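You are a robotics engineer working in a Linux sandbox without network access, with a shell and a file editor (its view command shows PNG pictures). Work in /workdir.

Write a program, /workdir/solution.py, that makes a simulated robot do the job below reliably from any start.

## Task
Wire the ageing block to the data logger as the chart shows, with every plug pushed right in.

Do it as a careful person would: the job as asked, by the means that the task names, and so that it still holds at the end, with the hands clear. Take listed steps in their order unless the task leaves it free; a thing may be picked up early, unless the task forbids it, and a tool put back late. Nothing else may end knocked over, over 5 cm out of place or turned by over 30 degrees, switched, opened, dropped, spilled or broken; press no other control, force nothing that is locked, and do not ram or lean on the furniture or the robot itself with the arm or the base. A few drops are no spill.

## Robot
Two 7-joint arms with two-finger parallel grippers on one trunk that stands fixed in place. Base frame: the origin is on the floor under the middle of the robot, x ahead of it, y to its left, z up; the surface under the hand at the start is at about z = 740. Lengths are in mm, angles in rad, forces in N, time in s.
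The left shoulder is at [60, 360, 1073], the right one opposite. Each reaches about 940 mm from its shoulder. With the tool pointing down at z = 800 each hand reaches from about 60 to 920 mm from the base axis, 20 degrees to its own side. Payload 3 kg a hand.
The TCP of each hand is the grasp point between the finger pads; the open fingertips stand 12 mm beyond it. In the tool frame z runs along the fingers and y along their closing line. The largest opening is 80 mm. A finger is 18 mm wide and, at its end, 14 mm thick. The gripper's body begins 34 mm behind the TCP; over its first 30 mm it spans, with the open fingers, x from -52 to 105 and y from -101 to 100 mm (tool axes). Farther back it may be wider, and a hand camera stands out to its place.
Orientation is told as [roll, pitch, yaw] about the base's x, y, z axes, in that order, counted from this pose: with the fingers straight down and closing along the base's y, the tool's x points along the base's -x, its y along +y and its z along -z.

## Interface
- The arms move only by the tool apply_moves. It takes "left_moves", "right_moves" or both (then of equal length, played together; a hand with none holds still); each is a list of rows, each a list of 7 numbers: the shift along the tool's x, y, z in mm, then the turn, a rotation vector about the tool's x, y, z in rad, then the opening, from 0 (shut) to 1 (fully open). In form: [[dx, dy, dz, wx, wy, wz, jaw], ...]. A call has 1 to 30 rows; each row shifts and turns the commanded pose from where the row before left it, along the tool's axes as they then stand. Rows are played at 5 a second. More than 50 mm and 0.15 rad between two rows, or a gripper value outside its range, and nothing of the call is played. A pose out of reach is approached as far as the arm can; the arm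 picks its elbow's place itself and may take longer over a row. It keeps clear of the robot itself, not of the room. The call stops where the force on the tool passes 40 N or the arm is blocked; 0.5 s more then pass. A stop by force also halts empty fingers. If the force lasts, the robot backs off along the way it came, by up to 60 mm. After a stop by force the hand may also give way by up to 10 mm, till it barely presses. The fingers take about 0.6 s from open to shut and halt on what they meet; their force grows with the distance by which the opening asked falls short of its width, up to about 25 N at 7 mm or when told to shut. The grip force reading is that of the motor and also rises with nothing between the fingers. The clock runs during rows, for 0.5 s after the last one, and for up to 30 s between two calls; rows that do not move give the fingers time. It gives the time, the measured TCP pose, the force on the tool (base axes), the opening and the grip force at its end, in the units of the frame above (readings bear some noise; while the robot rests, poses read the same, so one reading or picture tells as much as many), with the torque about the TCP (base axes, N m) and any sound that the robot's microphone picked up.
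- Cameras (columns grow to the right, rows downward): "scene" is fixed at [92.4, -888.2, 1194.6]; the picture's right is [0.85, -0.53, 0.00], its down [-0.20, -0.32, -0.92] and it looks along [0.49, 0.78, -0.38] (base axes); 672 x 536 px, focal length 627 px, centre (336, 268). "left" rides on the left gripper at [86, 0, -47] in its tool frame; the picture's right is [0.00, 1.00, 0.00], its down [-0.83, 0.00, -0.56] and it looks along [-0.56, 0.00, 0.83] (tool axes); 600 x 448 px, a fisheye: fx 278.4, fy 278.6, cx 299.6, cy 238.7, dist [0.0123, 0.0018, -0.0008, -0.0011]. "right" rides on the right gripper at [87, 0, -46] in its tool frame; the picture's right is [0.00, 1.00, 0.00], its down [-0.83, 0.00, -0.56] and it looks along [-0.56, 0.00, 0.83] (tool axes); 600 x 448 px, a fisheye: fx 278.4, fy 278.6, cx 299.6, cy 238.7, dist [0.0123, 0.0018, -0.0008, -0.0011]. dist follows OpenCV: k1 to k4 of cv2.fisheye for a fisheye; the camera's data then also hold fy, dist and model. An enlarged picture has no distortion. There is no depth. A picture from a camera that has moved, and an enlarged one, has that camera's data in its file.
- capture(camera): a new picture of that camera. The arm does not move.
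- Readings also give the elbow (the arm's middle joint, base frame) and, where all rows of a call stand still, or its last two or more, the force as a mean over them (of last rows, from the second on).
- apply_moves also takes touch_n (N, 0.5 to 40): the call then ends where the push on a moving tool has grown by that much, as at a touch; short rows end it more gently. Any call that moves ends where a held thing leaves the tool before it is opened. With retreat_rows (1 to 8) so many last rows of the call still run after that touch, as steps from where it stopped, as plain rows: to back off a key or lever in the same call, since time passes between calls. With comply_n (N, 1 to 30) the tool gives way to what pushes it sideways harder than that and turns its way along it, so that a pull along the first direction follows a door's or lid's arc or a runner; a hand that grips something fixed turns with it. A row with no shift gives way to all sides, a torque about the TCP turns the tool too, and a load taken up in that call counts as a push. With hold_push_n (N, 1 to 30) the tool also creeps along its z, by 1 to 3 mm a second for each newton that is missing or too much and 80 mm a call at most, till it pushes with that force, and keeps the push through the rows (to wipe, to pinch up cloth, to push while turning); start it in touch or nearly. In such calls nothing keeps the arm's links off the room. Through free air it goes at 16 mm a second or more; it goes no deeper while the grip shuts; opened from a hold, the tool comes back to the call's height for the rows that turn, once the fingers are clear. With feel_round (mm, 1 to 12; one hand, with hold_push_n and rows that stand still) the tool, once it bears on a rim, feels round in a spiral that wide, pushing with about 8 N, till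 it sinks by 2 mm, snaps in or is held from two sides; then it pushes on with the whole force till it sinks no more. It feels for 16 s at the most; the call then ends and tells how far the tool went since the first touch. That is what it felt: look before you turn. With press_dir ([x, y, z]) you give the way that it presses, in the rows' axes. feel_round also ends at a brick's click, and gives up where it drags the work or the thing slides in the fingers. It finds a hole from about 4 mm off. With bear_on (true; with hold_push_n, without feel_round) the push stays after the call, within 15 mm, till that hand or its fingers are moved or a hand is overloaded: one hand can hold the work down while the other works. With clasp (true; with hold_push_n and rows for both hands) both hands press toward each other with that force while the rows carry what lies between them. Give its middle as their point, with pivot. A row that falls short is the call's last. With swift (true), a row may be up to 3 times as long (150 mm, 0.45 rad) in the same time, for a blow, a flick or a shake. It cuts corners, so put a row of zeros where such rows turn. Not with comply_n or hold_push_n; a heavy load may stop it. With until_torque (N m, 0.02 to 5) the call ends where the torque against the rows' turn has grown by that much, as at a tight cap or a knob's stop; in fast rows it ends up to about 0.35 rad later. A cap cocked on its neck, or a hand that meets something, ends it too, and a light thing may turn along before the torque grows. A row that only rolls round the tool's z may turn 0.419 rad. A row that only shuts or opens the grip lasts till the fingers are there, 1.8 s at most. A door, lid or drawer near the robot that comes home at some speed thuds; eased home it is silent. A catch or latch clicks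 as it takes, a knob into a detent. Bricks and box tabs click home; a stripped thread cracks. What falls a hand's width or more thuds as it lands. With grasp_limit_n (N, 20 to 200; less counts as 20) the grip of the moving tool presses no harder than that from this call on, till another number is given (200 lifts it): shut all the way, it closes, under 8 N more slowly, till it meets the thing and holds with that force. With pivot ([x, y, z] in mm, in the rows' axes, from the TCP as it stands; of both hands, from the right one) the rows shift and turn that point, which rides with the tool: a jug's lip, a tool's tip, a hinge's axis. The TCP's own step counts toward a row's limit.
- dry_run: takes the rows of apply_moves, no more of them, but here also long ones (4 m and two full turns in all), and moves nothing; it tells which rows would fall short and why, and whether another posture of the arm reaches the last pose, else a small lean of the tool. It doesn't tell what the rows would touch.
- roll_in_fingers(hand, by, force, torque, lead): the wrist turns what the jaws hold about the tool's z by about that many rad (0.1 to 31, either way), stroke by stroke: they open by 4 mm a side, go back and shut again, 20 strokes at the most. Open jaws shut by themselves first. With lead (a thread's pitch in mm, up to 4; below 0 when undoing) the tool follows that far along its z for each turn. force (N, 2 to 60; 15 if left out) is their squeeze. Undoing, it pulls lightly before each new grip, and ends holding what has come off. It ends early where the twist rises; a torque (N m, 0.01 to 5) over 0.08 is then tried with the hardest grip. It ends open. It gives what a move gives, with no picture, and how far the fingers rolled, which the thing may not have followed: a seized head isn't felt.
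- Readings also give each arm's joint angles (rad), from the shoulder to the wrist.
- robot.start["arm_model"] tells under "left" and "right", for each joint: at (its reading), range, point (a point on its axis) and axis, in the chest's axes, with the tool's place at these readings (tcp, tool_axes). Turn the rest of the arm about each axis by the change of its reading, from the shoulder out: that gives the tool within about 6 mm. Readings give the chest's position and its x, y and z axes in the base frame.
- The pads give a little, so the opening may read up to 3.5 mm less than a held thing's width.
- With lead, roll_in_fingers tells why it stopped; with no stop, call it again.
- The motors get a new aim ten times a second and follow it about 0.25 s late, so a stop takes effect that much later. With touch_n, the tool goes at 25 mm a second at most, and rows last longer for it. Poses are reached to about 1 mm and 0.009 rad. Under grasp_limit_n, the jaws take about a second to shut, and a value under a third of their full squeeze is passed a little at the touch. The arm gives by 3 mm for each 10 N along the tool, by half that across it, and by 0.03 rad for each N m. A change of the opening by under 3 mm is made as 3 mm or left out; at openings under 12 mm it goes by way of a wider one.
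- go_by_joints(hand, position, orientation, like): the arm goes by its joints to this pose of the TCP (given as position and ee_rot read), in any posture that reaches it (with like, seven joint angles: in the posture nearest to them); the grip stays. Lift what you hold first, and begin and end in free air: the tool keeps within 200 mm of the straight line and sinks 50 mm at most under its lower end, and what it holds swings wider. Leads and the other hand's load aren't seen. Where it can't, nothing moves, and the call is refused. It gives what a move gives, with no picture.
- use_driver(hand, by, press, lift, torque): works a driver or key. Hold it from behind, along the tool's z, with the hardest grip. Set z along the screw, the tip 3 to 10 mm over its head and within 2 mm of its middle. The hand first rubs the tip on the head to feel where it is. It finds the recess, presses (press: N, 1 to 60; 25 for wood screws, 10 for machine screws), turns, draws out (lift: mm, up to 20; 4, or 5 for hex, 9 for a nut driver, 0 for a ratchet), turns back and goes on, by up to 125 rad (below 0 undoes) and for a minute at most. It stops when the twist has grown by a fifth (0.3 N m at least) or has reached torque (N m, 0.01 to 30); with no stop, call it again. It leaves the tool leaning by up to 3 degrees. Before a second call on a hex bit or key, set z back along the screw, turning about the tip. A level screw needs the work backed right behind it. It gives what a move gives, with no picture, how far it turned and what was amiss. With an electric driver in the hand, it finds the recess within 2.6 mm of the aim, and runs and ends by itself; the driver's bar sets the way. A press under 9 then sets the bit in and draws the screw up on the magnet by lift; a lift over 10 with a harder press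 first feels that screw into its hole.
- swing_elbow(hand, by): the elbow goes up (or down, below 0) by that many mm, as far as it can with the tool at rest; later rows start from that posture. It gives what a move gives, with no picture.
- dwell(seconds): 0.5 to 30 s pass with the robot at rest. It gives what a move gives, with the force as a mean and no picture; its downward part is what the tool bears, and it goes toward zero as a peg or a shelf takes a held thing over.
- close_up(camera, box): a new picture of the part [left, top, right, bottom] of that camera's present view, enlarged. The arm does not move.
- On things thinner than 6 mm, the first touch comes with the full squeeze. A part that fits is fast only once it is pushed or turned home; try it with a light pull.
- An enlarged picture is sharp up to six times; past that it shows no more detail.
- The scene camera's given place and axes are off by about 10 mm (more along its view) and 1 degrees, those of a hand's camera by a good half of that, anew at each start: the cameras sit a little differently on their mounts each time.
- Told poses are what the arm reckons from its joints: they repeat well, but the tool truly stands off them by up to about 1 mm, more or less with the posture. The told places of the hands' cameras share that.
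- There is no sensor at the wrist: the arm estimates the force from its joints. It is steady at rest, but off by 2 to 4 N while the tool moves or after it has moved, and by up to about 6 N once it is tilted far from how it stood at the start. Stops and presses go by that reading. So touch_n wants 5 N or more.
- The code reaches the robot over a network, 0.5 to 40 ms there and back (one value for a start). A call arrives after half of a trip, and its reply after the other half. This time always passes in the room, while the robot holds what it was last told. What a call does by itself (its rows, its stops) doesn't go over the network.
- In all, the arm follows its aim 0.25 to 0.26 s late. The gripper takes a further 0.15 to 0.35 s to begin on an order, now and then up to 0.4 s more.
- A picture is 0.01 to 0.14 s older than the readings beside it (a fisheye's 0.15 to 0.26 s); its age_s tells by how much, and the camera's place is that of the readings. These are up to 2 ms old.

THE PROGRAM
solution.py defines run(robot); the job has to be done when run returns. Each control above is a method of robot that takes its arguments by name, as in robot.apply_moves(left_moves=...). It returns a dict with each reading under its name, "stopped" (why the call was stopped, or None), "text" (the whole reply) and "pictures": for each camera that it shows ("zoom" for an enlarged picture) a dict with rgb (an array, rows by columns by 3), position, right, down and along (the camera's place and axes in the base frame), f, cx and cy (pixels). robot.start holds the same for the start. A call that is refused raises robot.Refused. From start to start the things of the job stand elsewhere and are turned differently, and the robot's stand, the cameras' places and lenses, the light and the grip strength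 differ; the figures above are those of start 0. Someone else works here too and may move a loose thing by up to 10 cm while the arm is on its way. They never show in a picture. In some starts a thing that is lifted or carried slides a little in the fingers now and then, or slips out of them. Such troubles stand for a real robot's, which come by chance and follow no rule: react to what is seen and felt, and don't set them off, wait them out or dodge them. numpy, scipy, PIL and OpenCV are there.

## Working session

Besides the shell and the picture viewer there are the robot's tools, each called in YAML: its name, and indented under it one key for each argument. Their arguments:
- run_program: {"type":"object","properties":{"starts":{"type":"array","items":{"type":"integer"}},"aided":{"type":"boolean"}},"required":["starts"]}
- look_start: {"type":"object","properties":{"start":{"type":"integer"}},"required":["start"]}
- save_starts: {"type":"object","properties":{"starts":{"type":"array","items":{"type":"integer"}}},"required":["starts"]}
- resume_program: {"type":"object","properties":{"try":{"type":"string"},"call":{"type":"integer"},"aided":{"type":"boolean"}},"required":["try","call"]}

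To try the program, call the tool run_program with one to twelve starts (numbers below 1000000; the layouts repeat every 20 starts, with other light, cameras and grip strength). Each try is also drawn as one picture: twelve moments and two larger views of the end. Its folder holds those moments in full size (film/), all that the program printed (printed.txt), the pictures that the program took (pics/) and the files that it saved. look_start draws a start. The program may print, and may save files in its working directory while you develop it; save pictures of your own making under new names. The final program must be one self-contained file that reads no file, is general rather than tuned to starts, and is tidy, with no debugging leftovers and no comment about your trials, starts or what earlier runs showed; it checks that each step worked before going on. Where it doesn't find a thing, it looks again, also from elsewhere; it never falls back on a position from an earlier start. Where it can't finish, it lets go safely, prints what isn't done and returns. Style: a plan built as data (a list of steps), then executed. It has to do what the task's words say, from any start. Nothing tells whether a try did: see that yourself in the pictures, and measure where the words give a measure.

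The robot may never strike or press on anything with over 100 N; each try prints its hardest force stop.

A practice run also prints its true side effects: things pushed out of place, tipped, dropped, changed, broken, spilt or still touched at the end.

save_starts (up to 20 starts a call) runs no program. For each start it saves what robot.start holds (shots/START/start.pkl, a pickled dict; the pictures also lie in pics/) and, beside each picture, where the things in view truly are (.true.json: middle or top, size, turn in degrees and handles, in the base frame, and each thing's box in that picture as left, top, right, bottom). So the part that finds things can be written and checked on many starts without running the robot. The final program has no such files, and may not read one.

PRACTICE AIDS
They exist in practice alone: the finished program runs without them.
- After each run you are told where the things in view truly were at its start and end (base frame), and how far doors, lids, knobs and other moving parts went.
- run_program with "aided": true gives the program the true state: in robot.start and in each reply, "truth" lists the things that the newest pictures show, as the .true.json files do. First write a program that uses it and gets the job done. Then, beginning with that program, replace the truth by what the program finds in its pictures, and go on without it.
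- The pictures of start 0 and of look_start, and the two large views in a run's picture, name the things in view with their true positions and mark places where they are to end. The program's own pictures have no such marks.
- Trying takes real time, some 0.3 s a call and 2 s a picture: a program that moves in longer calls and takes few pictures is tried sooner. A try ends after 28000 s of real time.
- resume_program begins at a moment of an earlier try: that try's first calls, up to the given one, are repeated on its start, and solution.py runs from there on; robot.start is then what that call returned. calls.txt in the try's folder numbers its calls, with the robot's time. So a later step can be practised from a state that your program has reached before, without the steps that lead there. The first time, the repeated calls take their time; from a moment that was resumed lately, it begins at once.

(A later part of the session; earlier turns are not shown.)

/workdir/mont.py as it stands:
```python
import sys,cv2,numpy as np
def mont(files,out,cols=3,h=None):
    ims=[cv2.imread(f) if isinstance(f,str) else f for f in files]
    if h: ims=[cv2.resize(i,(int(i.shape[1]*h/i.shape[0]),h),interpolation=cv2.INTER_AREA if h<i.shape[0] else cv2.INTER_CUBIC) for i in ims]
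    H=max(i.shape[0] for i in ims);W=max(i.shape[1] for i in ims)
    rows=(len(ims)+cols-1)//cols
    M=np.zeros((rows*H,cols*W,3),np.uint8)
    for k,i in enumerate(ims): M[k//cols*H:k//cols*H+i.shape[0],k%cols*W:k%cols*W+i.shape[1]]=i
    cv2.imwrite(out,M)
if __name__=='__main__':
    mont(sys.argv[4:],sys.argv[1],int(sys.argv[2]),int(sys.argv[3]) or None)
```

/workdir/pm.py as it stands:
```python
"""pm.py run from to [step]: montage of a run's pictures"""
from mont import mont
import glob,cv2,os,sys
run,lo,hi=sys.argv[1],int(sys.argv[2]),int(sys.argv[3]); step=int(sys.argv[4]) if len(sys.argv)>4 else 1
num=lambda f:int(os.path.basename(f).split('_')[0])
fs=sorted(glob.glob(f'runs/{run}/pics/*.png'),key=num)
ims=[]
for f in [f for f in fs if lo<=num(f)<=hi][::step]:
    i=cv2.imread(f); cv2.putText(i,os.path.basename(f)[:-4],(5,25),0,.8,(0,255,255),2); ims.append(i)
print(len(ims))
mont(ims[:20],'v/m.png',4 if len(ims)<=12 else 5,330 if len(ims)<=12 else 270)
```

run_program:
  starts: [322,323,329,330,334,335,337,338,324,327,328,331]

```text
start 322: the program ran to its end; ended at 752 s after 413 calls; force stops 1, the hardest at 40 N; side effects: none; picture: runs/061_start322/film.png
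truly, at the start (base frame, mm): red lead middle [437.0, -249.0, 742.0]; red plug middle [581.0, -262.0, 746.0], turned -125.0 degrees; red plug middle [552.0, -303.0, 746.0], turned -125.0 degrees; yellow lead middle [635.0, 318.0, 742.0]; yellow plug middle [772.0, 317.0, 746.0], turned -94.0 degrees; yellow plug middle [769.0, 267.0, 746.0], turned -94.0 degrees; green lead middle [524.0, -84.0, 742.0]; green plug middle [506.0, -224.0, 746.0], turned 162.0 degrees; green plug middle [458.0, -209.0, 746.0], turned 162.0 degrees; blue lead middle [470.0, 187.0, 742.0]; blue plug middle [569.0, 287.0, 746.0], turned -55.0 degrees; blue plug middle [598.0, 246.0, 746.0], turned -55.0 degrees; black lead middle [561.0, -359.0, 742.0]; black plug middle [704.0, -354.0, 746.0], turned -105.0 degrees; black plug middle [692.0, -402.0, 746.0], turned -105.0 degrees; ageing block middle [737.0, 106.0, 800.0], turned -81.0 degrees
truly, at the end (base frame, mm): red lead middle [580.0, 22.0, 762.0]; red plug middle [694.0, -106.0, 785.0], turned -95.0 degrees; red plug middle [652.0, 173.0, 785.0], turned -81.0 degrees; yellow lead middle [572.0, 14.0, 767.0]; yellow plug middle [658.0, 133.0, 785.0], turned -80.0 degrees; yellow plug middle [698.0, -66.0, 785.0], turned -95.0 degrees; green lead middle [586.0, -52.0, 759.0]; green plug middle [688.0, -186.0, 785.0], turned -95.0 degrees; green plug middle [665.0, 94.0, 785.0], turned -80.0 degrees; blue lead middle [610.0, -100.0, 765.0]; blue plug middle [671.0, 54.0, 785.0], turned -80.0 degrees; blue plug middle [685.0, -225.0, 785.0], turned -95.0 degrees; black lead middle [574.0, -56.0, 764.0]; black plug middle [678.0, 15.0, 785.0], turned -80.0 degrees; black plug middle [691.0, -146.0, 785.0], turned -95.0 degrees
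chart: A-red-2 B-yellow-1 C-green-4 D-blue-5 E-black-3
done: every plug snapped in and is seen in its socket

start 323: the program ran to its end; ended at 682 s after 378 calls; force stops 1, the hardest at 40 N; side effects: none; picture: runs/061_start323/film.png
truly, at the start (base frame, mm): red lead middle [457.0, -334.0, 742.0]; red plug middle [594.0, -292.0, 746.0], turned -77.0 degrees; red plug middle [595.0, -332.0, 746.0], turned -84.0 degrees; yellow lead middle [508.0, 483.0, 742.0]; yellow plug middle [639.0, 430.0, 746.0], turned -122.0 degrees; yellow plug middle [612.0, 388.0, 746.0], turned -122.0 degrees; green lead middle [461.0, 48.0, 742.0]; green plug middle [491.0, -90.0, 746.0], turned -178.0 degrees; green plug middle [441.0, -92.0, 746.0], turned -178.0 degrees; blue lead middle [572.0, 200.0, 742.0]; blue plug middle [674.0, 298.0, 746.0], turned -56.0 degrees; blue plug middle [702.0, 256.0, 746.0], turned -57.0 degrees; black lead middle [585.0, -395.0, 742.0]; black plug middle [720.0, -356.0, 746.0], turned -84.0 degrees; black plug middle [726.0, -406.0, 746.0], turned -87.0 degrees; ageing block middle [690.0, 104.0, 800.0], turned -94.0 degrees
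truly, at the end (base frame, mm): red lead middle [518.0, 52.0, 768.0]; red plug middle [608.0, -93.0, 785.0], turned -92.0 degrees; red plug middle [623.0, 189.0, 785.0], turned -94.0 degrees; yellow lead middle [498.0, 57.0, 769.0]; yellow plug middle [610.0, -53.0, 785.0], turned -92.0 degrees; yellow plug middle [620.0, 149.0, 785.0], turned -94.0 degrees; green lead middle [498.0, -24.0, 756.0]; green plug middle [618.0, 109.0, 785.0], turned -94.0 degrees; green plug middle [605.0, -173.0, 785.0], turned -93.0 degrees; blue lead middle [529.0, -69.0, 764.0]; blue plug middle [615.0, 69.0, 785.0], turned -94.0 degrees; blue plug middle [603.0, -212.0, 785.0], turned -93.0 degrees; black lead middle [490.0, -50.0, 763.0]; black plug middle [606.0, -132.0, 785.0], turned -93.0 degrees; black plug middle [612.0, 30.0, 785.0], turned -94.0 degrees
chart: A-red-2 B-yellow-1 C-green-4 D-blue-5 E-black-3
done: every plug snapped in and is seen in its socket

start 329: the program ran to its end; ended at 772 s after 422 calls; force stops 4, the hardest at 45 N; side effects: none; picture: runs/061_start329/film.png
truly, at the start (base frame, mm): red lead middle [663.0, -335.0, 742.0]; red plug middle [804.0, -323.0, 746.0], turned -96.0 degrees; red plug middle [799.0, -373.0, 746.0], turned -96.0 degrees; yellow lead middle [565.0, 365.0, 742.0]; yellow plug middle [692.0, 426.0, 746.0], turned -74.0 degrees; yellow plug middle [705.0, 378.0, 746.0], turned -75.0 degrees; green lead middle [588.0, 29.0, 742.0]; green plug middle [618.0, -109.0, 746.0], turned -178.0 degrees; green plug middle [568.0, -111.0, 746.0], turned -178.0 degrees; blue lead middle [463.0, 257.0, 741.0]; blue plug middle [591.0, 317.0, 746.0], turned -75.0 degrees; blue plug middle [604.0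, 269.0, 746.0], turned -75.0 degrees; black lead middle [457.0, -395.0, 741.0]; black plug middle [597.0, -375.0, 746.0], turned -92.0 degrees; black plug middle [595.0, -425.0, 746.0], turned -92.0 degrees; ageing block middle [751.0, 95.0, 800.0], turned -84.0 degrees
truly, at the end (base frame, mm): red lead middle [605.0, 16.0, 765.0]; red plug middle [669.0, 167.0, 785.0], turned 95.0 degrees; red plug middle [693.0, -99.0, 785.0], turned -89.0 degrees; yellow lead middle [569.0, 27.0, 762.0]; yellow plug middle [692.0, -59.0, 785.0], turned -89.0 degrees; yellow plug middle [672.0, 127.0, 785.0], turned -85.0 degrees; green lead middle [590.0, -51.0, 762.0]; green plug middle [695.0, -178.0, 785.0], turned -89.0 degrees; green plug middle [676.0, 87.0, 785.0], turned -85.0 degrees; blue lead middle [590.0, -91.0, 763.0]; blue plug middle [695.0, -218.0, 785.0], turned -89.0 degrees; blue plug middle [679.0, 47.0, 785.0], turned -84.0 degrees; black lead middle [566.0, -77.0, 763.0]; black plug middle [694.0, -139.0, 785.0], turned -89.0 degrees; black plug middle [683.0, 8.0, 785.0], turned -84.0 degrees
chart: A-red-2 B-yellow-1 C-green-4 D-blue-5 E-black-3
connect red A: the fingers shut to 12 mm, not as on the red plug that was seen
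connect black 3: the right arm stopped: stopped in row 6 (right hand): the held thing left the tool; the commanded pose is now the measured one
done: every plug snapped in and is seen in its socket

start 330: the program ran to its end; ended at 587 s after 322 calls; force stops 0; side effects: none; picture: runs/061_start330/film.png
truly, at the start (base frame, mm): red lead middle [433.0, -388.0, 742.0]; red plug middle [560.0, -342.0, 746.0], turned -71.0 degrees; red plug middle [577.0, -390.0, 746.0], turned -71.0 degrees; yellow lead middle [396.0, 279.0, 743.0]; yellow plug middle [503.0, 371.0, 746.0], turned -58.0 degrees; yellow plug middle [529.0, 328.0, 747.0], turned -58.0 degrees; green lead middle [392.0, 29.0, 742.0]; green plug middle [475.0, -86.0, 746.0], turned -155.0 degrees; green plug middle [429.0, -107.0, 746.0], turned -155.0 degrees; blue lead middle [426.0, 273.0, 745.0]; blue plug middle [568.0, 276.0, 746.0], turned -92.0 degrees; blue plug middle [558.0, 225.0, 746.0], turned -96.0 degrees; black lead middle [354.0, -451.0, 740.0]; black plug middle [495.0, -440.0, 746.0], turned -96.0 degrees; black plug middle [490.0, -490.0, 746.0], turned -96.0 degrees; data logger middle [624.0, -184.0, 790.0], turned -92.0 degrees
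truly, at the end (base frame, mm): red lead middle [470.0, -1.0, 762.0]; red plug middle [553.0, -142.0, 785.0], turned -92.0 degrees; red plug middle [573.0, 132.0, 785.0], turned -94.0 degrees; yellow lead middle [471.0, -19.0, 762.0]; yellow plug middle [570.0, 92.0, 785.0], turned -94.0 degrees; yellow plug middle [555.0, -102.0, 785.0], turned -92.0 degrees; green lead middle [444.0, -79.0, 756.0]; green plug middle [567.0, 52.0, 785.0], turned -94.0 degrees; green plug middle [550.0, -222.0, 785.0], turned -92.0 degrees; blue lead middle [471.0, -106.0, 762.0]; blue plug middle [549.0, -261.0, 785.0], turned -93.0 degrees; blue plug middle [564.0, 12.0, 785.0], turned -94.0 degrees; black lead middle [435.0, -100.0, 763.0]; black plug middle [552.0, -182.0, 785.0], turned -93.0 degrees; black plug middle [562.0, -27.0, 785.0], turned -94.0 degrees; data logger middle [625.0, -184.0, 790.0], turned -92.0 degrees
chart: A-red-2 B-yellow-1 C-green-4 D-blue-5 E-black-3
done: every plug snapped in and is seen in its socket

start 334: the program ran to its end; ended at 622 s after 345 calls; force stops 0; side effects: none; picture: runs/061_start334/film.png
truly, at the start (base frame, mm): red lead middle [373.0, -272.0, 742.0]; red plug middle [510.0, -310.0, 746.0], turned -116.0 degrees; red plug middle [488.0, -355.0, 746.0], turned -116.0 degrees; yellow lead middle [571.0, 376.0, 742.0]; yellow plug middle [712.0, 377.0, 746.0], turned -100.0 degrees; yellow plug middle [704.0, 328.0, 746.0], turned -100.0 degrees; green lead middle [463.0, -103.0, 742.0]; green plug middle [480.0, -243.0, 746.0], turned 177.0 degrees; green plug middle [430.0, -240.0, 746.0], turned 177.0 degrees; blue lead middle [343.0, 74.0, 742.0]; blue plug middle [449.0, 168.0,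 746.0], turned -58.0 degrees; blue plug middle [475.0, 126.0, 746.0], turned -59.0 degrees; black lead middle [419.0, -508.0, 742.0]; black plug middle [548.0, -449.0, 746.0], turned -75.0 degrees; black plug middle [560.0, -498.0, 746.0], turned -76.0 degrees; ageing block middle [633.0, 47.0, 800.0], turned -98.0 degrees
truly, at the end (base frame, mm): red lead middle [492.0, 2.0, 767.0]; red plug middle [572.0, 136.0, 785.0], turned -98.0 degrees; red plug middle [554.0, -156.0, 785.0], turned -89.0 degrees; yellow lead middle [452.0, -2.0, 764.0]; yellow plug middle [553.0, -116.0, 785.0], turned -89.0 degrees; yellow plug middle [566.0, 97.0, 785.0], turned -98.0 degrees; green lead middle [474.0, -87.0, 761.0]; green plug middle [555.0, -236.0, 785.0], turned -89.0 degrees; green plug middle [561.0, 57.0, 785.0], turned -98.0 degrees; blue lead middle [468.0, -125.0, 765.0]; blue plug middle [555.0, -276.0, 785.0], turned -89.0 degrees; blue plug middle [555.0, 17.0, 785.0], turned -98.0 degrees; black lead middle [434.0, -111.0, 763.0]; black plug middle [554.0, -196.0, 785.0], turned -88.0 degrees; black plug middle [550.0, -22.0, 785.0], turned -98.0 degrees; data logger middle [627.0, -195.0, 790.0], turned -89.0 degrees
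chart: A-red-2 B-yellow-1 C-green-4 D-blue-5 E-black-3
connect red A: the fingers met something above the red plug
done: every plug snapped in and is seen in its socket

start 335: the program ran to its end; ended at 951 s after 523 calls; force stops 0; side effects: none; picture: runs/061_start335/film.png
truly, at the start (base frame, mm): red lead middle [463.0, -378.0, 741.0]; red plug middle [593.0, -324.0, 746.0], turned -77.0 degrees; red plug middle [604.0, -372.0, 746.0], turned -77.0 degrees; yellow lead middle [658.0, 250.0, 742.0]; yellow plug middle [782.0, 306.0, 746.0], turned -67.0 degrees; yellow plug middle [801.0, 260.0, 746.0], turned -67.0 degrees; green lead middle [440.0, -90.0, 740.0]; green plug middle [532.0, -197.0, 746.0], turned -149.0 degrees; green plug middle [489.0, -222.0, 746.0], turned -149.0 degrees; blue lead middle [477.0, 100.0, 742.0]; blue plug middle [582.0, 194.0, 746.0], turned -59.0 degrees; blue plug middle [609.0, 152.0, 746.0], turned -59.0 degrees; black lead middle [718.0, -494.0, 742.0]; black plug middle [814.0, -390.0, 746.0], turned -53.0 degrees; black plug middle [844.0, -430.0, 746.0], turned -53.0 degrees; data logger middle [730.0, -197.0, 790.0], turned -89.0 degrees
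truly, at the end (base frame, mm): red lead middle [580.0, -46.0, 767.0]; red plug middle [673.0, -181.0, 785.0], turned -83.0 degrees; red plug middle [673.0, 108.0, 785.0], turned -76.0 degrees; yellow lead middle [568.0, -43.0, 773.0]; yellow plug middle [682.0, 69.0, 785.0], turned -77.0 degrees; yellow plug middle [668.0, -141.0, 785.0], turned -84.0 degrees; green lead middle [573.0, -125.0, 759.0]; green plug middle [691.0, 30.0, 785.0], turned -77.0 degrees; green plug middle [682.0, -260.0, 785.0], turned -83.0 degrees; blue lead middle [622.0, -156.0, 768.0]; blue plug middle [686.0, -300.0, 785.0], turned -85.0 degrees; blue plug middle [700.0, -9.0, 785.0], turned -77.0 degrees; black lead middle [579.0, -121.0, 771.0]; black plug middle [709.0, -48.0, 785.0], turned -77.0 degrees; black plug middle [677.0, -220.0, 785.0], turned -84.0 degrees
chart: A-red-2 B-yellow-1 C-green-4 D-blue-5 E-black-3
connect black E: the right arm stopped: stopped in row 5 (right hand): the held thing left the tool; the commanded pose is now the measured one
connect yellow 1: the fingers met something above the yellow plug
done: every plug snapped in and is seen in its socket

start 337: the program ran to its end; ended at 882 s after 499 calls; force stops 1, the hardest at 40 N; side effects: none; picture: runs/061_start337/film.png
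truly, at the start (base frame, mm): red lead middle [576.0, -195.0, 742.0]; red plug middle [717.0, -188.0, 746.0], turned -98.0 degrees; red plug middle [710.0, -238.0, 746.0], turned -98.0 degrees; yellow lead middle [765.0, 473.0, 742.0]; yellow plug middle [891.0, 527.0, 746.0], turned -71.0 degrees; yellow plug middle [908.0, 480.0, 746.0], turned -71.0 degrees; green lead middle [626.0, 179.0, 742.0]; green plug middle [609.0, 39.0, 746.0], turned 163.0 degrees; green plug middle [561.0, 54.0, 746.0], turned 163.0 degrees; blue lead middle [578.0, 342.0, 742.0]; blue plug middle [699.0, 416.0, 746.0], turned -69.0 degrees; blue plug middle [717.0, 370.0, 746.0], turned -69.0 degrees; black lead middle [613.0, -308.0, 742.0]; black plug middle [751.0, -339.0, 746.0], turned -113.0 degrees; black plug middle [731.0, -386.0, 746.0], turned -113.0 degrees; data logger middle [752.0, -28.0, 790.0], turned -98.0 degrees
truly, at the end (base frame, mm): red lead middle [617.0, 150.0, 769.0]; red plug middle [727.0, 286.0, 785.0], turned 92.0 degrees; red plug middle [721.0, 9.0, 785.0], turned 67.0 degrees; yellow lead middle [614.0, 154.0, 771.0]; yellow plug middle [737.0, 46.0, 785.0], turned -113.0 degrees; yellow plug middle [728.0, 246.0, 785.0], turned -87.0 degrees; green lead middle [615.0, 86.0, 758.0]; green plug middle [690.0, -65.0, 785.0], turned -113.0 degrees; green plug middle [730.0, 206.0, 785.0], turned -87.0 degrees; blue lead middle [615.0, 51.0, 759.0]; blue plug middle [674.0, -101.0, 785.0], turned -113.0 degrees; blue plug middle [732.0, 166.0, 785.0], turned -87.0 degrees; black lead middle [599.0, 61.0, 764.0]; black plug middle [706.0, -28.0, 785.0], turned -113.0 degrees; black plug middle [733.0, 126.0, 785.0], turned -88.0 degrees
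chart: A-red-2 B-yellow-1 C-green-4 D-blue-5 E-black-3
connect red 2: the fingers met something above the red plug
done: every plug snapped in and is seen in its socket

start 338: the program ran to its end; ended at 857 s after 455 calls; force stops 2, the hardest at 40 N; side effects: none; picture: runs/061_start338/film.png
truly, at the start (base frame, mm): red lead middle [331.0, -262.0, 742.0]; red plug middle [469.0, -289.0, 746.0], turned -111.0 degrees; red plug middle [451.0, -335.0, 746.0], turned -111.0 degrees; yellow lead middle [534.0, 306.0, 742.0]; yellow plug middle [655.0, 324.0, 746.0], turned -67.0 degrees; yellow plug middle [675.0, 277.0, 746.0], turned -67.0 degrees; green lead middle [426.0, -2.0, 742.0]; green plug middle [459.0, -139.0, 746.0], turned -177.0 degrees; green plug middle [409.0, -142.0, 746.0], turned -177.0 degrees; blue lead middle [394.0, 248.0, 742.0]; blue plug middle [532.0, 279.0, 746.0], turned -88.0 degrees; blue plug middle [534.0, 229.0, 746.0], turned -88.0 degrees; black lead middle [544.0, -373.0, 742.0]; black plug middle [665.0, -300.0, 746.0], turned -69.0 degrees; black plug middle [683.0, -347.0, 746.0], turned -69.0 degrees; ageing block middle [553.0, 91.0, 800.0], turned -87.0 degrees
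truly, at the end (base frame, mm): red lead middle [390.0, 9.0, 766.0]; red plug middle [512.0, -117.0, 785.0], turned -79.0 degrees; red plug middle [476.0, 167.0, 785.0], turned -87.0 degrees; yellow lead middle [401.0, 13.0, 769.0]; yellow plug middle [478.0, 127.0, 785.0], turned -87.0 degrees; yellow plug middle [504.0, -78.0, 785.0], turned -79.0 degrees; green lead middle [422.0, -66.0, 761.0]; green plug middle [527.0, -196.0, 785.0], turned -79.0 degrees; green plug middle [480.0, 87.0, 785.0], turned -87.0 degrees; blue lead middle [425.0, -110.0, 767.0]; blue plug middle [482.0, 48.0, 785.0], turned -87.0 degrees; blue plug middle [535.0, -235.0, 785.0], turned -79.0 degrees; black lead middle [390.0, -82.0, 769.0]; black plug middle [484.0, 8.0, 785.0], turned -87.0 degrees; black plug middle [519.0, -157.0, 785.0], turned -79.0 degrees
chart: A-red-2 B-yellow-1 C-green-4 D-blue-5 E-black-3
done: every plug snapped in and is seen in its socket

start 324: the program ran to its end; ended at 753 s after 408 calls; force stops 0; side effects: none; picture: runs/061_start324/film.png
truly, at the start (base frame, mm): red lead middle [654.0, -289.0, 742.0]; red plug middle [798.0, -296.0, 746.0], turned -110.0 degrees; red plug middle [781.0, -343.0, 746.0], turned -110.0 degrees; yellow lead middle [601.0, 388.0, 742.0]; yellow plug middle [731.0, 442.0, 746.0], turned -78.0 degrees; yellow plug middle [742.0, 393.0, 746.0], turned -78.0 degrees; green lead middle [567.0, -2.0, 742.0]; green plug middle [555.0, -146.0, 746.0], turned 155.0 degrees; green plug middle [510.0, -125.0, 746.0], turned 155.0 degrees; blue lead middle [457.0, 242.0, 742.0]; blue plug middle [576.0, 318.0, 746.0], turned -67.0 degrees; blue plug middle [595.0, 272.0, 746.0], turned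 -67.0 degrees; black lead middle [523.0, -399.0, 742.0]; black plug middle [663.0, -413.0, 746.0], turned -106.0 degrees; black plug middle [650.0, -461.0, 746.0], turned -106.0 degrees; ageing block middle [657.0, 105.0, 800.0], turned -80.0 degrees
truly, at the end (base frame, mm): red lead middle [501.0, 27.0, 763.0]; red plug middle [571.0, 171.0, 785.0], turned -81.0 degrees; red plug middle [600.0, -101.0, 785.0], turned -88.0 degrees; yellow lead middle [477.0, 26.0, 763.0]; yellow plug middle [599.0, -61.0, 785.0], turned -88.0 degrees; yellow plug middle [578.0, 131.0, 785.0], turned -80.0 degrees; green lead middle [478.0, -58.0, 755.0]; green plug middle [585.0, 92.0, 785.0], turned -80.0 degrees; green plug middle [602.0, -181.0, 785.0], turned -89.0 degrees; blue lead middle [511.0, -92.0, 765.0]; blue plug middle [592.0, 53.0, 785.0], turned -80.0 degrees; blue plug middle [602.0, -221.0, 785.0], turned -89.0 degrees; black lead middle [481.0, -78.0, 763.0]; black plug middle [601.0, -141.0, 785.0], turned -89.0 degrees; black plug middle [598.0, 13.0, 785.0], turned -80.0 degrees
chart: A-red-2 B-yellow-1 C-green-4 D-blue-5 E-black-3
connect green C: the left arm stopped: stopped in row 5 (left hand): the held thing left the tool; the commanded pose is now the measured one
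done: every plug snapped in and is seen in its socket

start 327: the program ran to its end; ended at 751 s after 433 calls; force stops 1, the hardest at 40 N; side effects: none; picture: runs/061_start327/film.png
truly, at the start (base frame, mm): red lead middle [594.0, -300.0, 742.0]; red plug middle [726.0, -249.0, 746.0], turned -79.0 degrees; red plug middle [735.0, -298.0, 746.0], turned -79.0 degrees; yellow lead middle [452.0, 292.0, 740.0]; yellow plug middle [590.0, 322.0, 746.0], turned -88.0 degrees; yellow plug middle [591.0, 272.0, 746.0], turned -88.0 degrees; green lead middle [612.0, 82.0, 742.0]; green plug middle [551.0, -46.0, 746.0], turned 145.0 degrees; green plug middle [510.0, -17.0, 746.0], turned 144.0 degrees; blue lead middle [666.0, 309.0, 748.0]; blue plug middle [797.0, 357.0, 746.0], turned -80.0 degrees; blue plug middle [806.0, 307.0, 746.0], turned -80.0 degrees; black lead middle [728.0, -462.0, 742.0]; black plug middle [828.0, -361.0, 746.0], turned -55.0 degrees; black plug middle [857.0, -402.0, 746.0], turned -55.0 degrees; ageing block middle [729.0, 155.0, 800.0], turned -91.0 degrees
truly, at the end (base frame, mm): red lead middle [571.0, 99.0, 770.0]; red plug middle [656.0, 235.0, 785.0], turned -90.0 degrees; red plug middle [656.0, -48.0, 785.0], turned -93.0 degrees; yellow lead middle [552.0, 95.0, 763.0]; yellow plug middle [656.0, 195.0, 785.0], turned -90.0 degrees; yellow plug middle [658.0, -8.0, 785.0], turned -93.0 degrees; green lead middle [617.0, 51.0, 757.0]; green plug middle [652.0, -128.0, 785.0], turned -93.0 degrees; green plug middle [656.0, 155.0, 785.0], turned -91.0 degrees; blue lead middle [567.0, -29.0, 761.0]; blue plug middle [655.0, 115.0, 785.0], turned -91.0 degrees; blue plug middle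 [651.0, -168.0, 785.0], turned -93.0 degrees; black lead middle [534.0, -8.0, 763.0]; black plug middle [654.0, -88.0, 785.0], turned -93.0 degrees; black plug middle [655.0, 75.0, 785.0], turned -91.0 degrees
chart: A-red-2 B-yellow-1 C-green-4 D-blue-5 E-black-3
connect blue D: the fingers met something above the blue plug
done: every plug snapped in and is seen in its socket

start 328: the program ran to its end; ended at 1546 s after 962 calls; force stops 0; side effects: none; picture: runs/061_start328/film.png
truly, at the start (base frame, mm): red lead middle [638.0, -279.0, 744.0]; red plug middle [778.0, -246.0, 746.0], turned -91.0 degrees; red plug middle [775.0, -297.0, 746.0], turned -87.0 degrees; yellow lead middle [610.0, 454.0, 742.0]; yellow plug middle [750.0, 463.0, 746.0], turned -96.0 degrees; yellow plug middle [745.0, 414.0, 746.0], turned -96.0 degrees; green lead middle [581.0, 149.0, 742.0]; green plug middle [606.0, 6.0, 746.0], turned -177.0 degrees; green plug middle [557.0, 16.0, 746.0], turned -179.0 degrees; blue lead middle [537.0, 227.0, 743.0]; blue plug middle [672.0, 260.0, 746.0], turned -95.0 degrees; blue plug middle [679.0, 204.0, 747.0], turned -82.0 degrees; black lead middle [565.0, -283.0, 744.0]; black plug middle [698.0, -328.0, 747.0], turned -119.0 degrees; black plug middle [676.0, -369.0, 746.0], turned -120.0 degrees; data logger middle [787.0, -101.0, 790.0], turned -88.0 degrees
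truly, at the end (base frame, mm): red lead middle [623.0, -95.0, 760.0]; red plug middle [698.0, -237.0, 746.0], turned -138.0 degrees; red plug middle [701.0, -112.0, 785.0], turned -79.0 degrees; yellow lead middle [614.0, 45.0, 763.0]; yellow plug middle [694.0, -72.0, 785.0], turned -79.0 degrees; yellow plug middle [728.0, 172.0, 785.0], turned -76.0 degrees; green lead middle [655.0, -36.0, 774.0]; green plug middle [714.0, -191.0, 785.0], turned -80.0 degrees; green plug middle [737.0, 133.0, 785.0], turned 104.0 degrees; blue lead middle [640.0, -70.0, 764.0]; blue plug middle [722.0, -229.0, 785.0], turned -81.0 degrees; blue plug middle [747.0, 94.0, 785.0], turned -77.0 degrees; black lead middle [634.0, -33.0, 766.0]; black plug middle [756.0, 55.0, 785.0], turned -76.0 degrees; black plug middle [708.0, -151.0, 785.0], turned -80.0 degrees
chart: A-red-2 B-yellow-1 C-green-4 D-blue-5 E-black-3
connect green C: the green lead lies where the hands get at neither plug nor cord
a cord hangs on a finger of the right hand
connect red 2: the red lead lies where the hands get at neither plug nor cord
connect red 2: the red lead lies where the hands get at neither plug nor cord
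connect red 2: the red lead lies where the hands get at neither plug nor cord
connect red A: the red lead lies where the hands get at neither plug nor cord
connect red A: the red lead lies where the hands get at neither plug nor cord
connect red A: the red lead lies where the hands get at neither plug nor cord
connect black E: the fingers met something above the black plug
connect red A: the red lead lies where the hands get at neither plug nor cord
connect red A: the red lead lies where the hands get at neither plug nor cord
connect red A: the red lead lies where the hands get at neither plug nor cord
connect red A: the red lead lies where the hands get at neither plug nor cord
connect red A: the red lead lies where the hands get at neither plug nor cord
connect red A: the red lead lies where the hands get at neither plug nor cord
connect red A: the red lead lies where the hands get at neither plug nor cord
connect red A: the red lead lies where the hands get at neither plug nor cord
connect red A: the red lead lies where the hands get at neither plug nor cord
not done: the red plug is not right in socket A

start 331: the program ran to its end; ended at 1667 s after 896 calls; force stops 9, the hardest at 40 N; side effects: none; picture: runs/061_start331/film.png
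truly, at the start (base frame, mm): red lead middle [533.0, -304.0, 742.0]; red plug middle [664.0, -251.0, 746.0], turned -78.0 degrees; red plug middle [674.0, -300.0, 746.0], turned -78.0 degrees; yellow lead middle [763.0, 317.0, 743.0]; yellow plug middle [906.0, 301.0, 746.0], turned -102.0 degrees; yellow plug middle [886.0, 254.0, 746.0], turned -104.0 degrees; green lead middle [625.0, -10.0, 742.0]; green plug middle [670.0, -144.0, 746.0], turned -172.0 degrees; green plug middle [620.0, -151.0, 746.0], turned -172.0 degrees; blue lead middle [626.0, 270.0, 742.0]; blue plug middle [761.0, 314.0, 746.0], turned -84.0 degrees; blue plug middle [766.0, 264.0, 746.0], turned -83.0 degrees; black lead middle [731.0, -522.0, 742.0]; black plug middle [832.0, -424.0, 746.0], turned -56.0 degrees; black plug middle [860.0, -466.0, 746.0], turned -56.0 degrees; ageing block middle [770.0, 96.0, 800.0], turned -92.0 degrees
truly, at the end (base frame, mm): red lead middle [639.0, -34.0, 781.0]; red plug middle [780.0, -123.0, 785.0], turned -81.0 degrees; red plug middle [675.0, 138.0, 785.0], turned -73.0 degrees; yellow lead middle [645.0, -57.0, 788.0]; yellow plug middle [687.0, 100.0, 785.0], turned 106.0 degrees; yellow plug middle [775.0, -83.0, 785.0], turned 98.0 degrees; green lead middle [649.0, -106.0, 762.0]; green plug middle [790.0, -202.0, 785.0], turned -83.0 degrees; green plug middle [697.0, 62.0, 785.0], turned -74.0 degrees; blue lead middle [647.0, -133.0, 761.0]; blue plug middle [707.0, 22.0, 785.0], turned -72.0 degrees; blue plug middle [795.0, -241.0, 785.0], turned -83.0 degrees; black lead middle [633.0, -127.0, 768.0]; black plug middle [785.0, -162.0, 785.0], turned -83.0 degrees; black plug middle [718.0, -16.0, 785.0], turned -72.0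 degrees
chart: A-red-2 B-yellow-1 C-green-4 D-blue-5 E-black-3
connect yellow 1: the yellow plug did not go into socket 1
connect yellow 1: the yellow plug did not go into socket 1
connect yellow 1: the right arm stopped: stopped in row 15 (right hand): the force on the tool passed its limit at 40 N (the readings are from after the stop); the commanded pose is now the measured one
connect yellow 1: the right arm stopped: stopped in row 2 (right hand): the force on the tool passed its limit at 40 N (the readings are from after the stop); the commanded pose is now the measured one
connect yellow 1: no yellow plug could be brought within reach
done: every plug snapped in and is seen in its socket
```

```bash
cd /workdir; cp solution.py good061.py; cp -r src src_061; cat > e061.txt <<'EOF'
322: red 694 -106 785, red 652 173 785, yellow 658 133 785, yellow 698 -66 785, green 688 -186 785, green 665 94 785, blue 671 54 785, blue 685 -225 785, black 678 15 785, black 691 -146 785
323: red 608 -93 785, red 623 189 785, yellow 610 -53 785, yellow 620 149 785, green 618 109 785, green 605 -173 785, blue 615 69 785, blue 603 -212 785, black 606 -132 785, black 612 30 785
329: red 669 167 785, red 693 -99 785, yellow 692 -59 785, yellow 672 127 785, green 695 -178 785, green 676 87 785, blue 695 -218 785, blue 679 47 785, black 694 -139 785, black 683 8 785
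330: red 553 -142 785, red 573 132 785, yellow 570 92 785, yellow 555 -102 785, green 567 52 785, green 550 -222 785, blue 549 -261 785, blue 564 12 785, black 552 -182 785, black 562 -27 785
334: red 572 136 785, red 554 -156 785, yellow 553 -116 785, yellow 566 97 785, green 555 -236 785, green 561 57 785, blue 555 -276 785, blue 555 17 785, black 554 -196 785, black 550 -22 785
335: red 673 -181 785, red 673 108 785, yellow 682 69 785, yellow 668 -141 785, green 691 30 785, green 682 -260 785, blue 686 -300 785, blue 700 -9 785, black 709 -48 785, black 677 -220 785
337: red 727 286 785, red 721 9 785, yellow 737 46 785, yellow 728 246 785, green 690 -65 785, green 730 206 785, blue 674 -101 785, blue 732 166 785, black 706 -28 785, black 733 126 785
338: red 512 -117 785, red 476 167 785, yellow 478 127 785, yellow 504 -78 785, green 527 -196 785, green 480 87 785, blue 482 48 785, blue 535 -235 785, black 484 8 785, black 519 -157 785
324: red 571 171 785, red 600 -101 785, yellow 599 -61 785, yellow 578 131 785, green 585 92 785, green 602 -181 785, blue 592 53 785, blue 602 -221 785, black 601 -141 785, black 598 13 785
327: red 656 235 785, red 656 -48 785, yellow 656 195 785, yellow 658 -8 785, green 652 -128 785, green 656 155 785, blue 655 115 785, blue 651 -168 785, black 654 -88 785, black 655 75 785
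331: red 780 -123 785, red 675 138 785, yellow 687 100 785, yellow 775 -83 785, green 790 -202 785, green 697 62 785, blue 707 22 785, blue 795 -241 785, black 785 -162 785, black 718 -16 785
EOF
python chk.py e061.txt; for s in 328 331; do ls runs/061_start$s/pics | grep png | sed 's/.png//;s/_left/l/;s/_right/r/' | tr '\n' ' '; echo; done
```

```text
322: ageing order True off-line 0.3 moved 0 [-0. -0.] turned 0 | data l order True off-line 0.4 moved 35 [35.  0.] turned -1 | 
323: ageing order True off-line 0.4 moved 1 [0. 0.] turned 0 | data l order True off-line 0.4 moved 22 [-21.   6.] turned 12 | 
329: ageing order True off-line 0.3 moved 3 [-2. -1.] turned -1 | data l order True off-line 0.4 moved 31 [31.  1.] turned 0 | 
330: ageing order True off-line 0.4 moved 0 [0. 0.] turned -0 | data l order True off-line 0.3 moved 1 [1. 0.] turned -0 | 
334: ageing order True off-line 0.4 moved 0 [ 0. -0.] turned 0 | data l order True off-line 0.3 moved 14 [-14.   2.] turned 7 | 
335: ageing order True off-line 0.0 moved 1 [ 0. -1.] turned -0 | data l order True off-line 0.3 moved 25 [ 20. -15.] turned 5 | 
337: ageing order True off-line 0.4 moved 0 [-0. -0.] turned 0 | data l order True off-line 0.4 moved 35 [ 21. -28.] turned -15 | 
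338: ageing order True off-line 0.0 moved 0 [-0.  0.] turned -0 | data l order True off-line 0.5 moved 24 [-24.   3.] turned 13 | 
324: ageing order True off-line 0.5 moved 1 [-0. -1.] turned -0 | data l order True off-line 0.4 moved 14 [-14.  -1.] turned 6 | 
327: ageing order True off-line 0.4 moved 1 [-0. -1.] turned 1 | data l order True off-line 0.4 moved 6 [-6.  2.] turned 3 | 
331: ageing order True off-line 0.8 moved 16 [ -3. -15.] turned 17 | data l order True off-line 0.0 moved 32 [ 30. -11.] turned 9 | 
000l 000r 000_scene 005l 007l 010l 012l 014l 020r 022r 025r 027r 029r 032_zoom 038l 043r 048l 052l 060l 071l 073l 076l 081r 086l 089l 094r 098l 1001l 1006r 1009r 1014r 1017l 1020r 103r 108l 112r 116r 130r 135l 138l 144r 149l 152l 156r 160r 165r 168r 173l 177r 180r 185l 189r 194l 198r 202l 207r 210r 225r 231r 233r 237l 241r 245r 249l 253r 258l 262r 266l 270r 274r 289l 294r 299l 303r 307l 321l 323l 326l 344r 352r 356l 358l 362l 368l 377l 379l 384r 389l 401l 403l 408r 414r 429r 431r 434r 439r 442r 445r 452r 455r 458r 463r 466r 469r 474r 477r 480r 486r 489r 492r 497r 500r 503r 506r 511r 524r 526r 529r 535r 544r 546r 552r 554r 560r 564r 567r 573r 579r 582r 585r 588r 602l 606r 609r 622l 627r 630r 644l 648r 652l 659l 669l 671l 674l 680l 690l 692l 695l 702l 722l 725r 732r 735l 738r 741r 744r 758l 762r 767l 773l 788l 790l 794r 797r 802l 806r 809r 814r 817r 820r 825r 828r 832l 836r 839r 843l 847r 851r 856r 859l 863r 866r 870l 874r 877r 881l 885r 888r 894r 897r 901l 905r 908r 912l 916r 919r 924r 927r 930r 935r 938l 941r 944r 948r 953r 956r 960l 964r 967r 971l 975r 978r 983r 986r 990l 994r 997r 
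000l 000r 000_scene 005l 008l 011l 013l 015l 021r 024r 027r 029r 031r 034_zoom 040l 045r 049r 054l 062l 072l 077r 080r 084r 098r 101r 104r 111r 120r 122r 130r 133r 136r 143r 153r 155r 158r 165r 179r 181r 185l 192l 202l 204l 209r 213l 226l 228l 233r 250l 259l 264r 266r 272r 278l 281l 296l 298l 302r 307l 320l 322l 327r 332l 344l 348r 351r 357r 377r 386r 406r 421r 423r 425r 432r 435r 438r 444r 463r 471r 490r 504r 506r 508r 514r 516r 523r 526r 529r 535r 555r 563r 575r 577r 582l 586r 590l 603l 605l 608l 614l 623l 625l 629r 635l 648l 650l 654r 660r 670r 672r 675r 681r 690r 692r 695r 702r 711r 713r 719r 722l 725r 727r 733r 736r 742r 745r 748r 751r 765r 767r 770r 773r 787l 791r 794r 807l 811r 814r 827l 832r 835r 848l 852r 855r 868l 872r 875r 886l 891r 894r 897r 900r 911r 915l 919r 925r 934r 936r 942r 944r 950r 953l 955l 958r 
```

View /workdir/runs/061_start331/film.png

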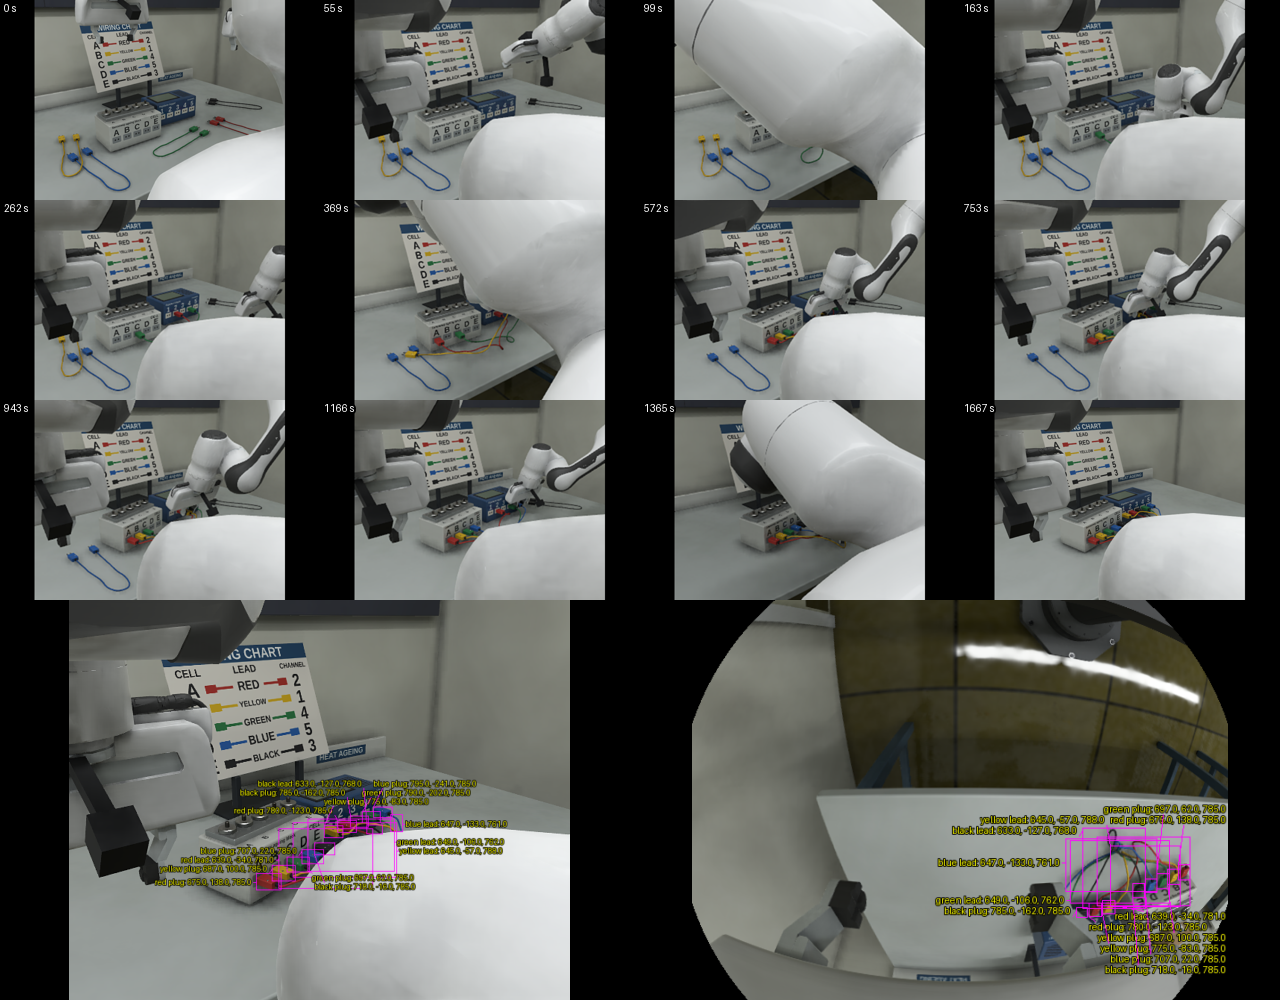

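```bash
cd /workdir; python pm.py 061_start331 344 580; cp v/m.png v/a.png; python pm.py 061_start328 414 660 2
```

```text
30
25
```

View /workdir/v/a.png

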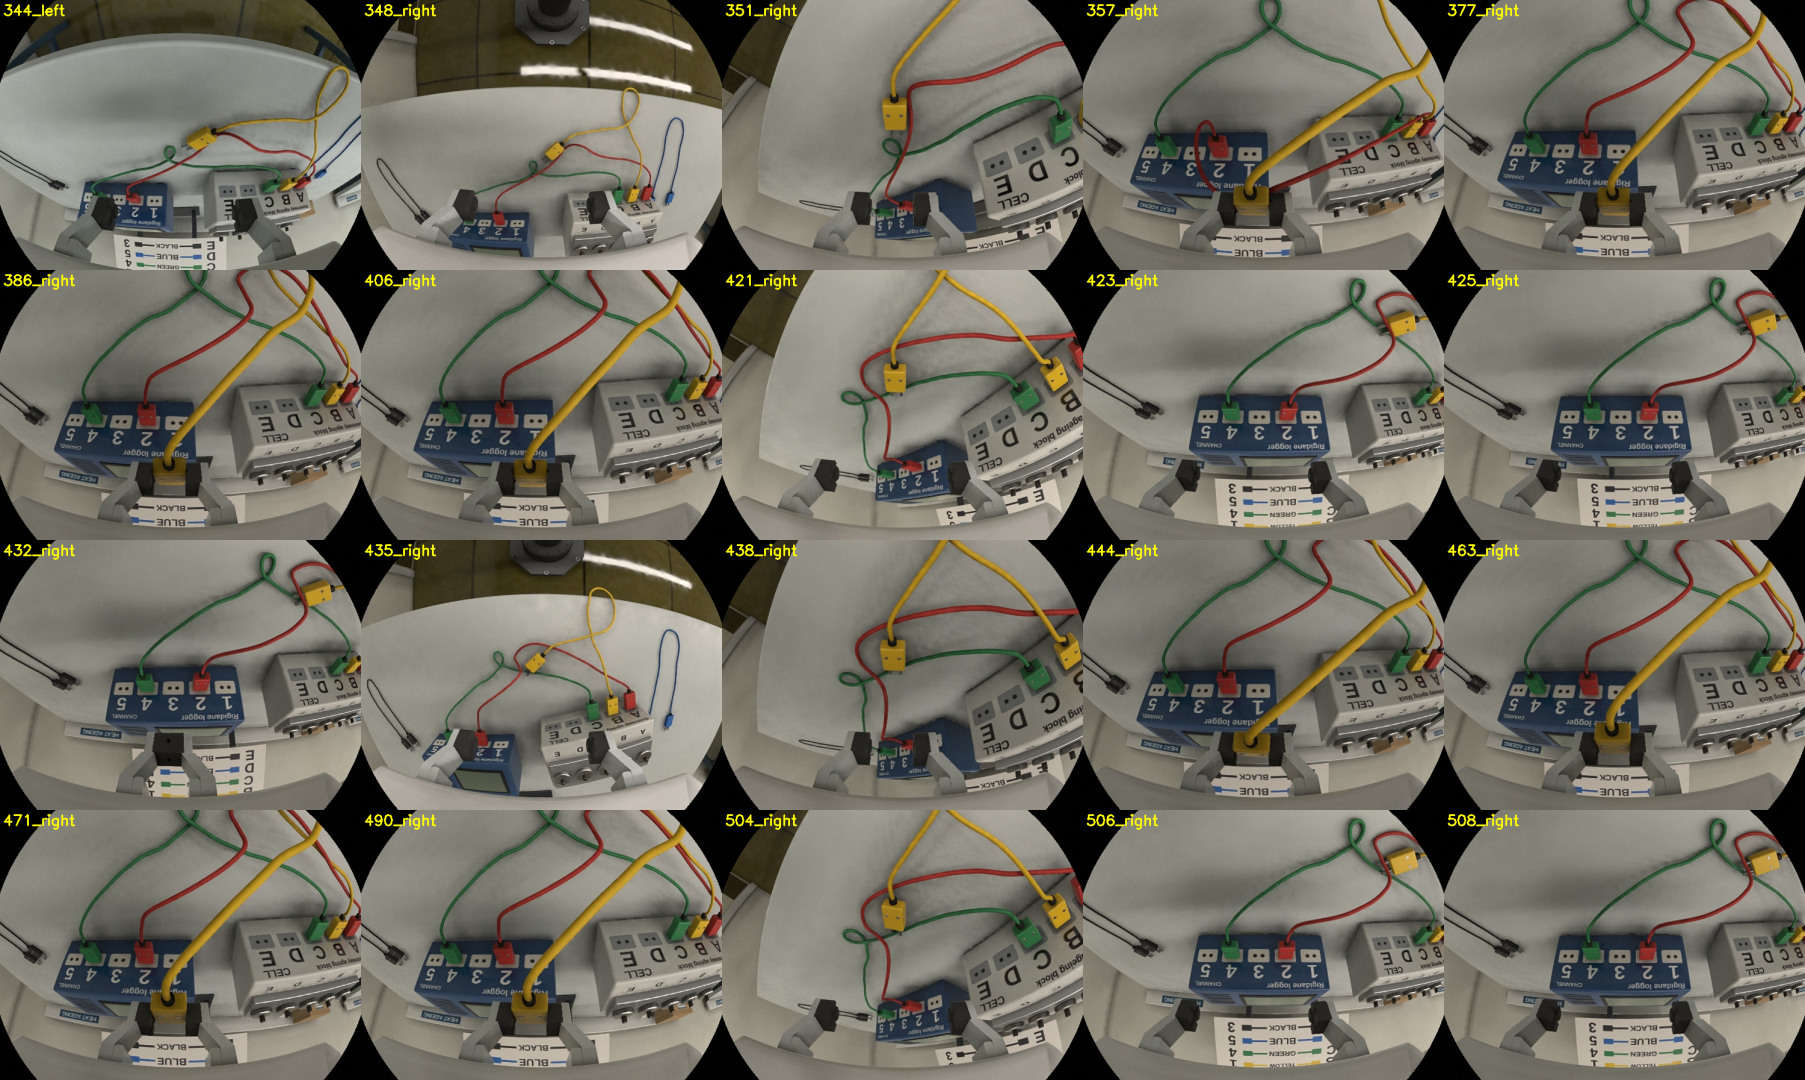

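View /workdir/v/m.png

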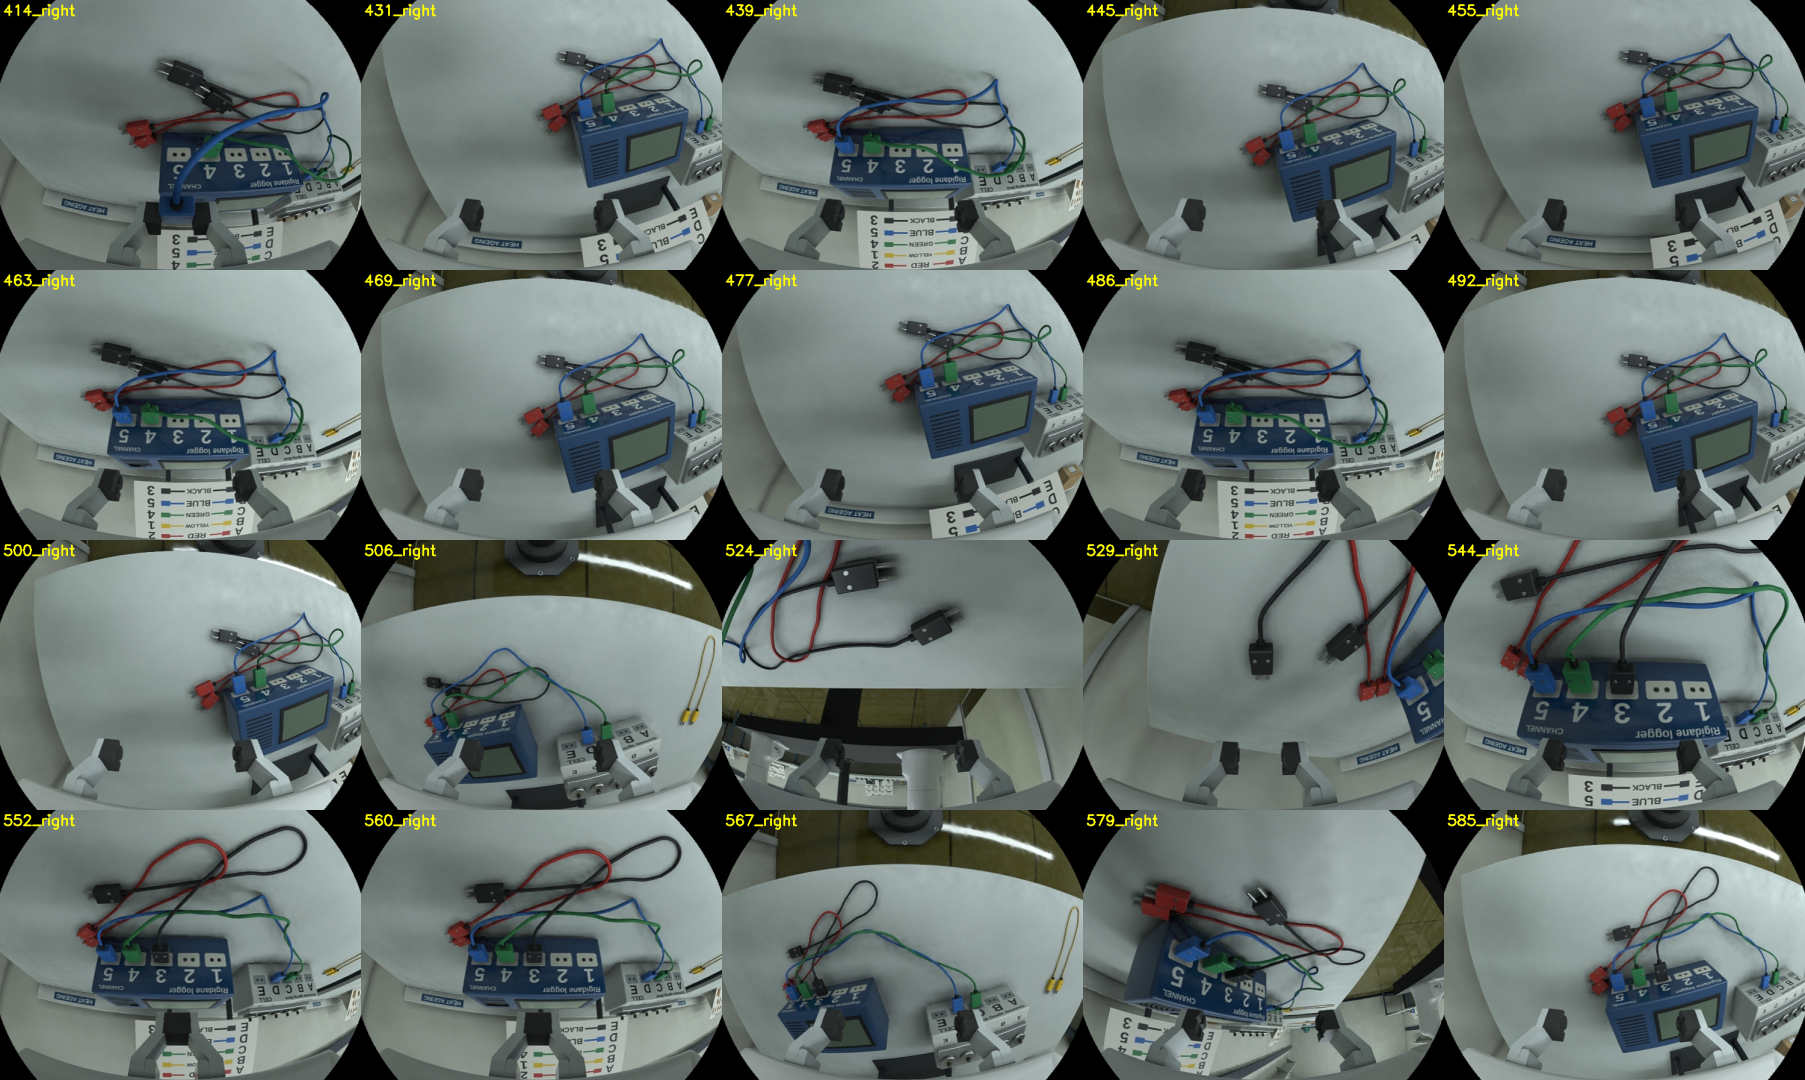

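```bash
cd /workdir; python pm.py 061_start328 43 360 3; cp v/m.png v/a.png; python pm.py 061_start328 695 830 1
```

```text
21
25
```

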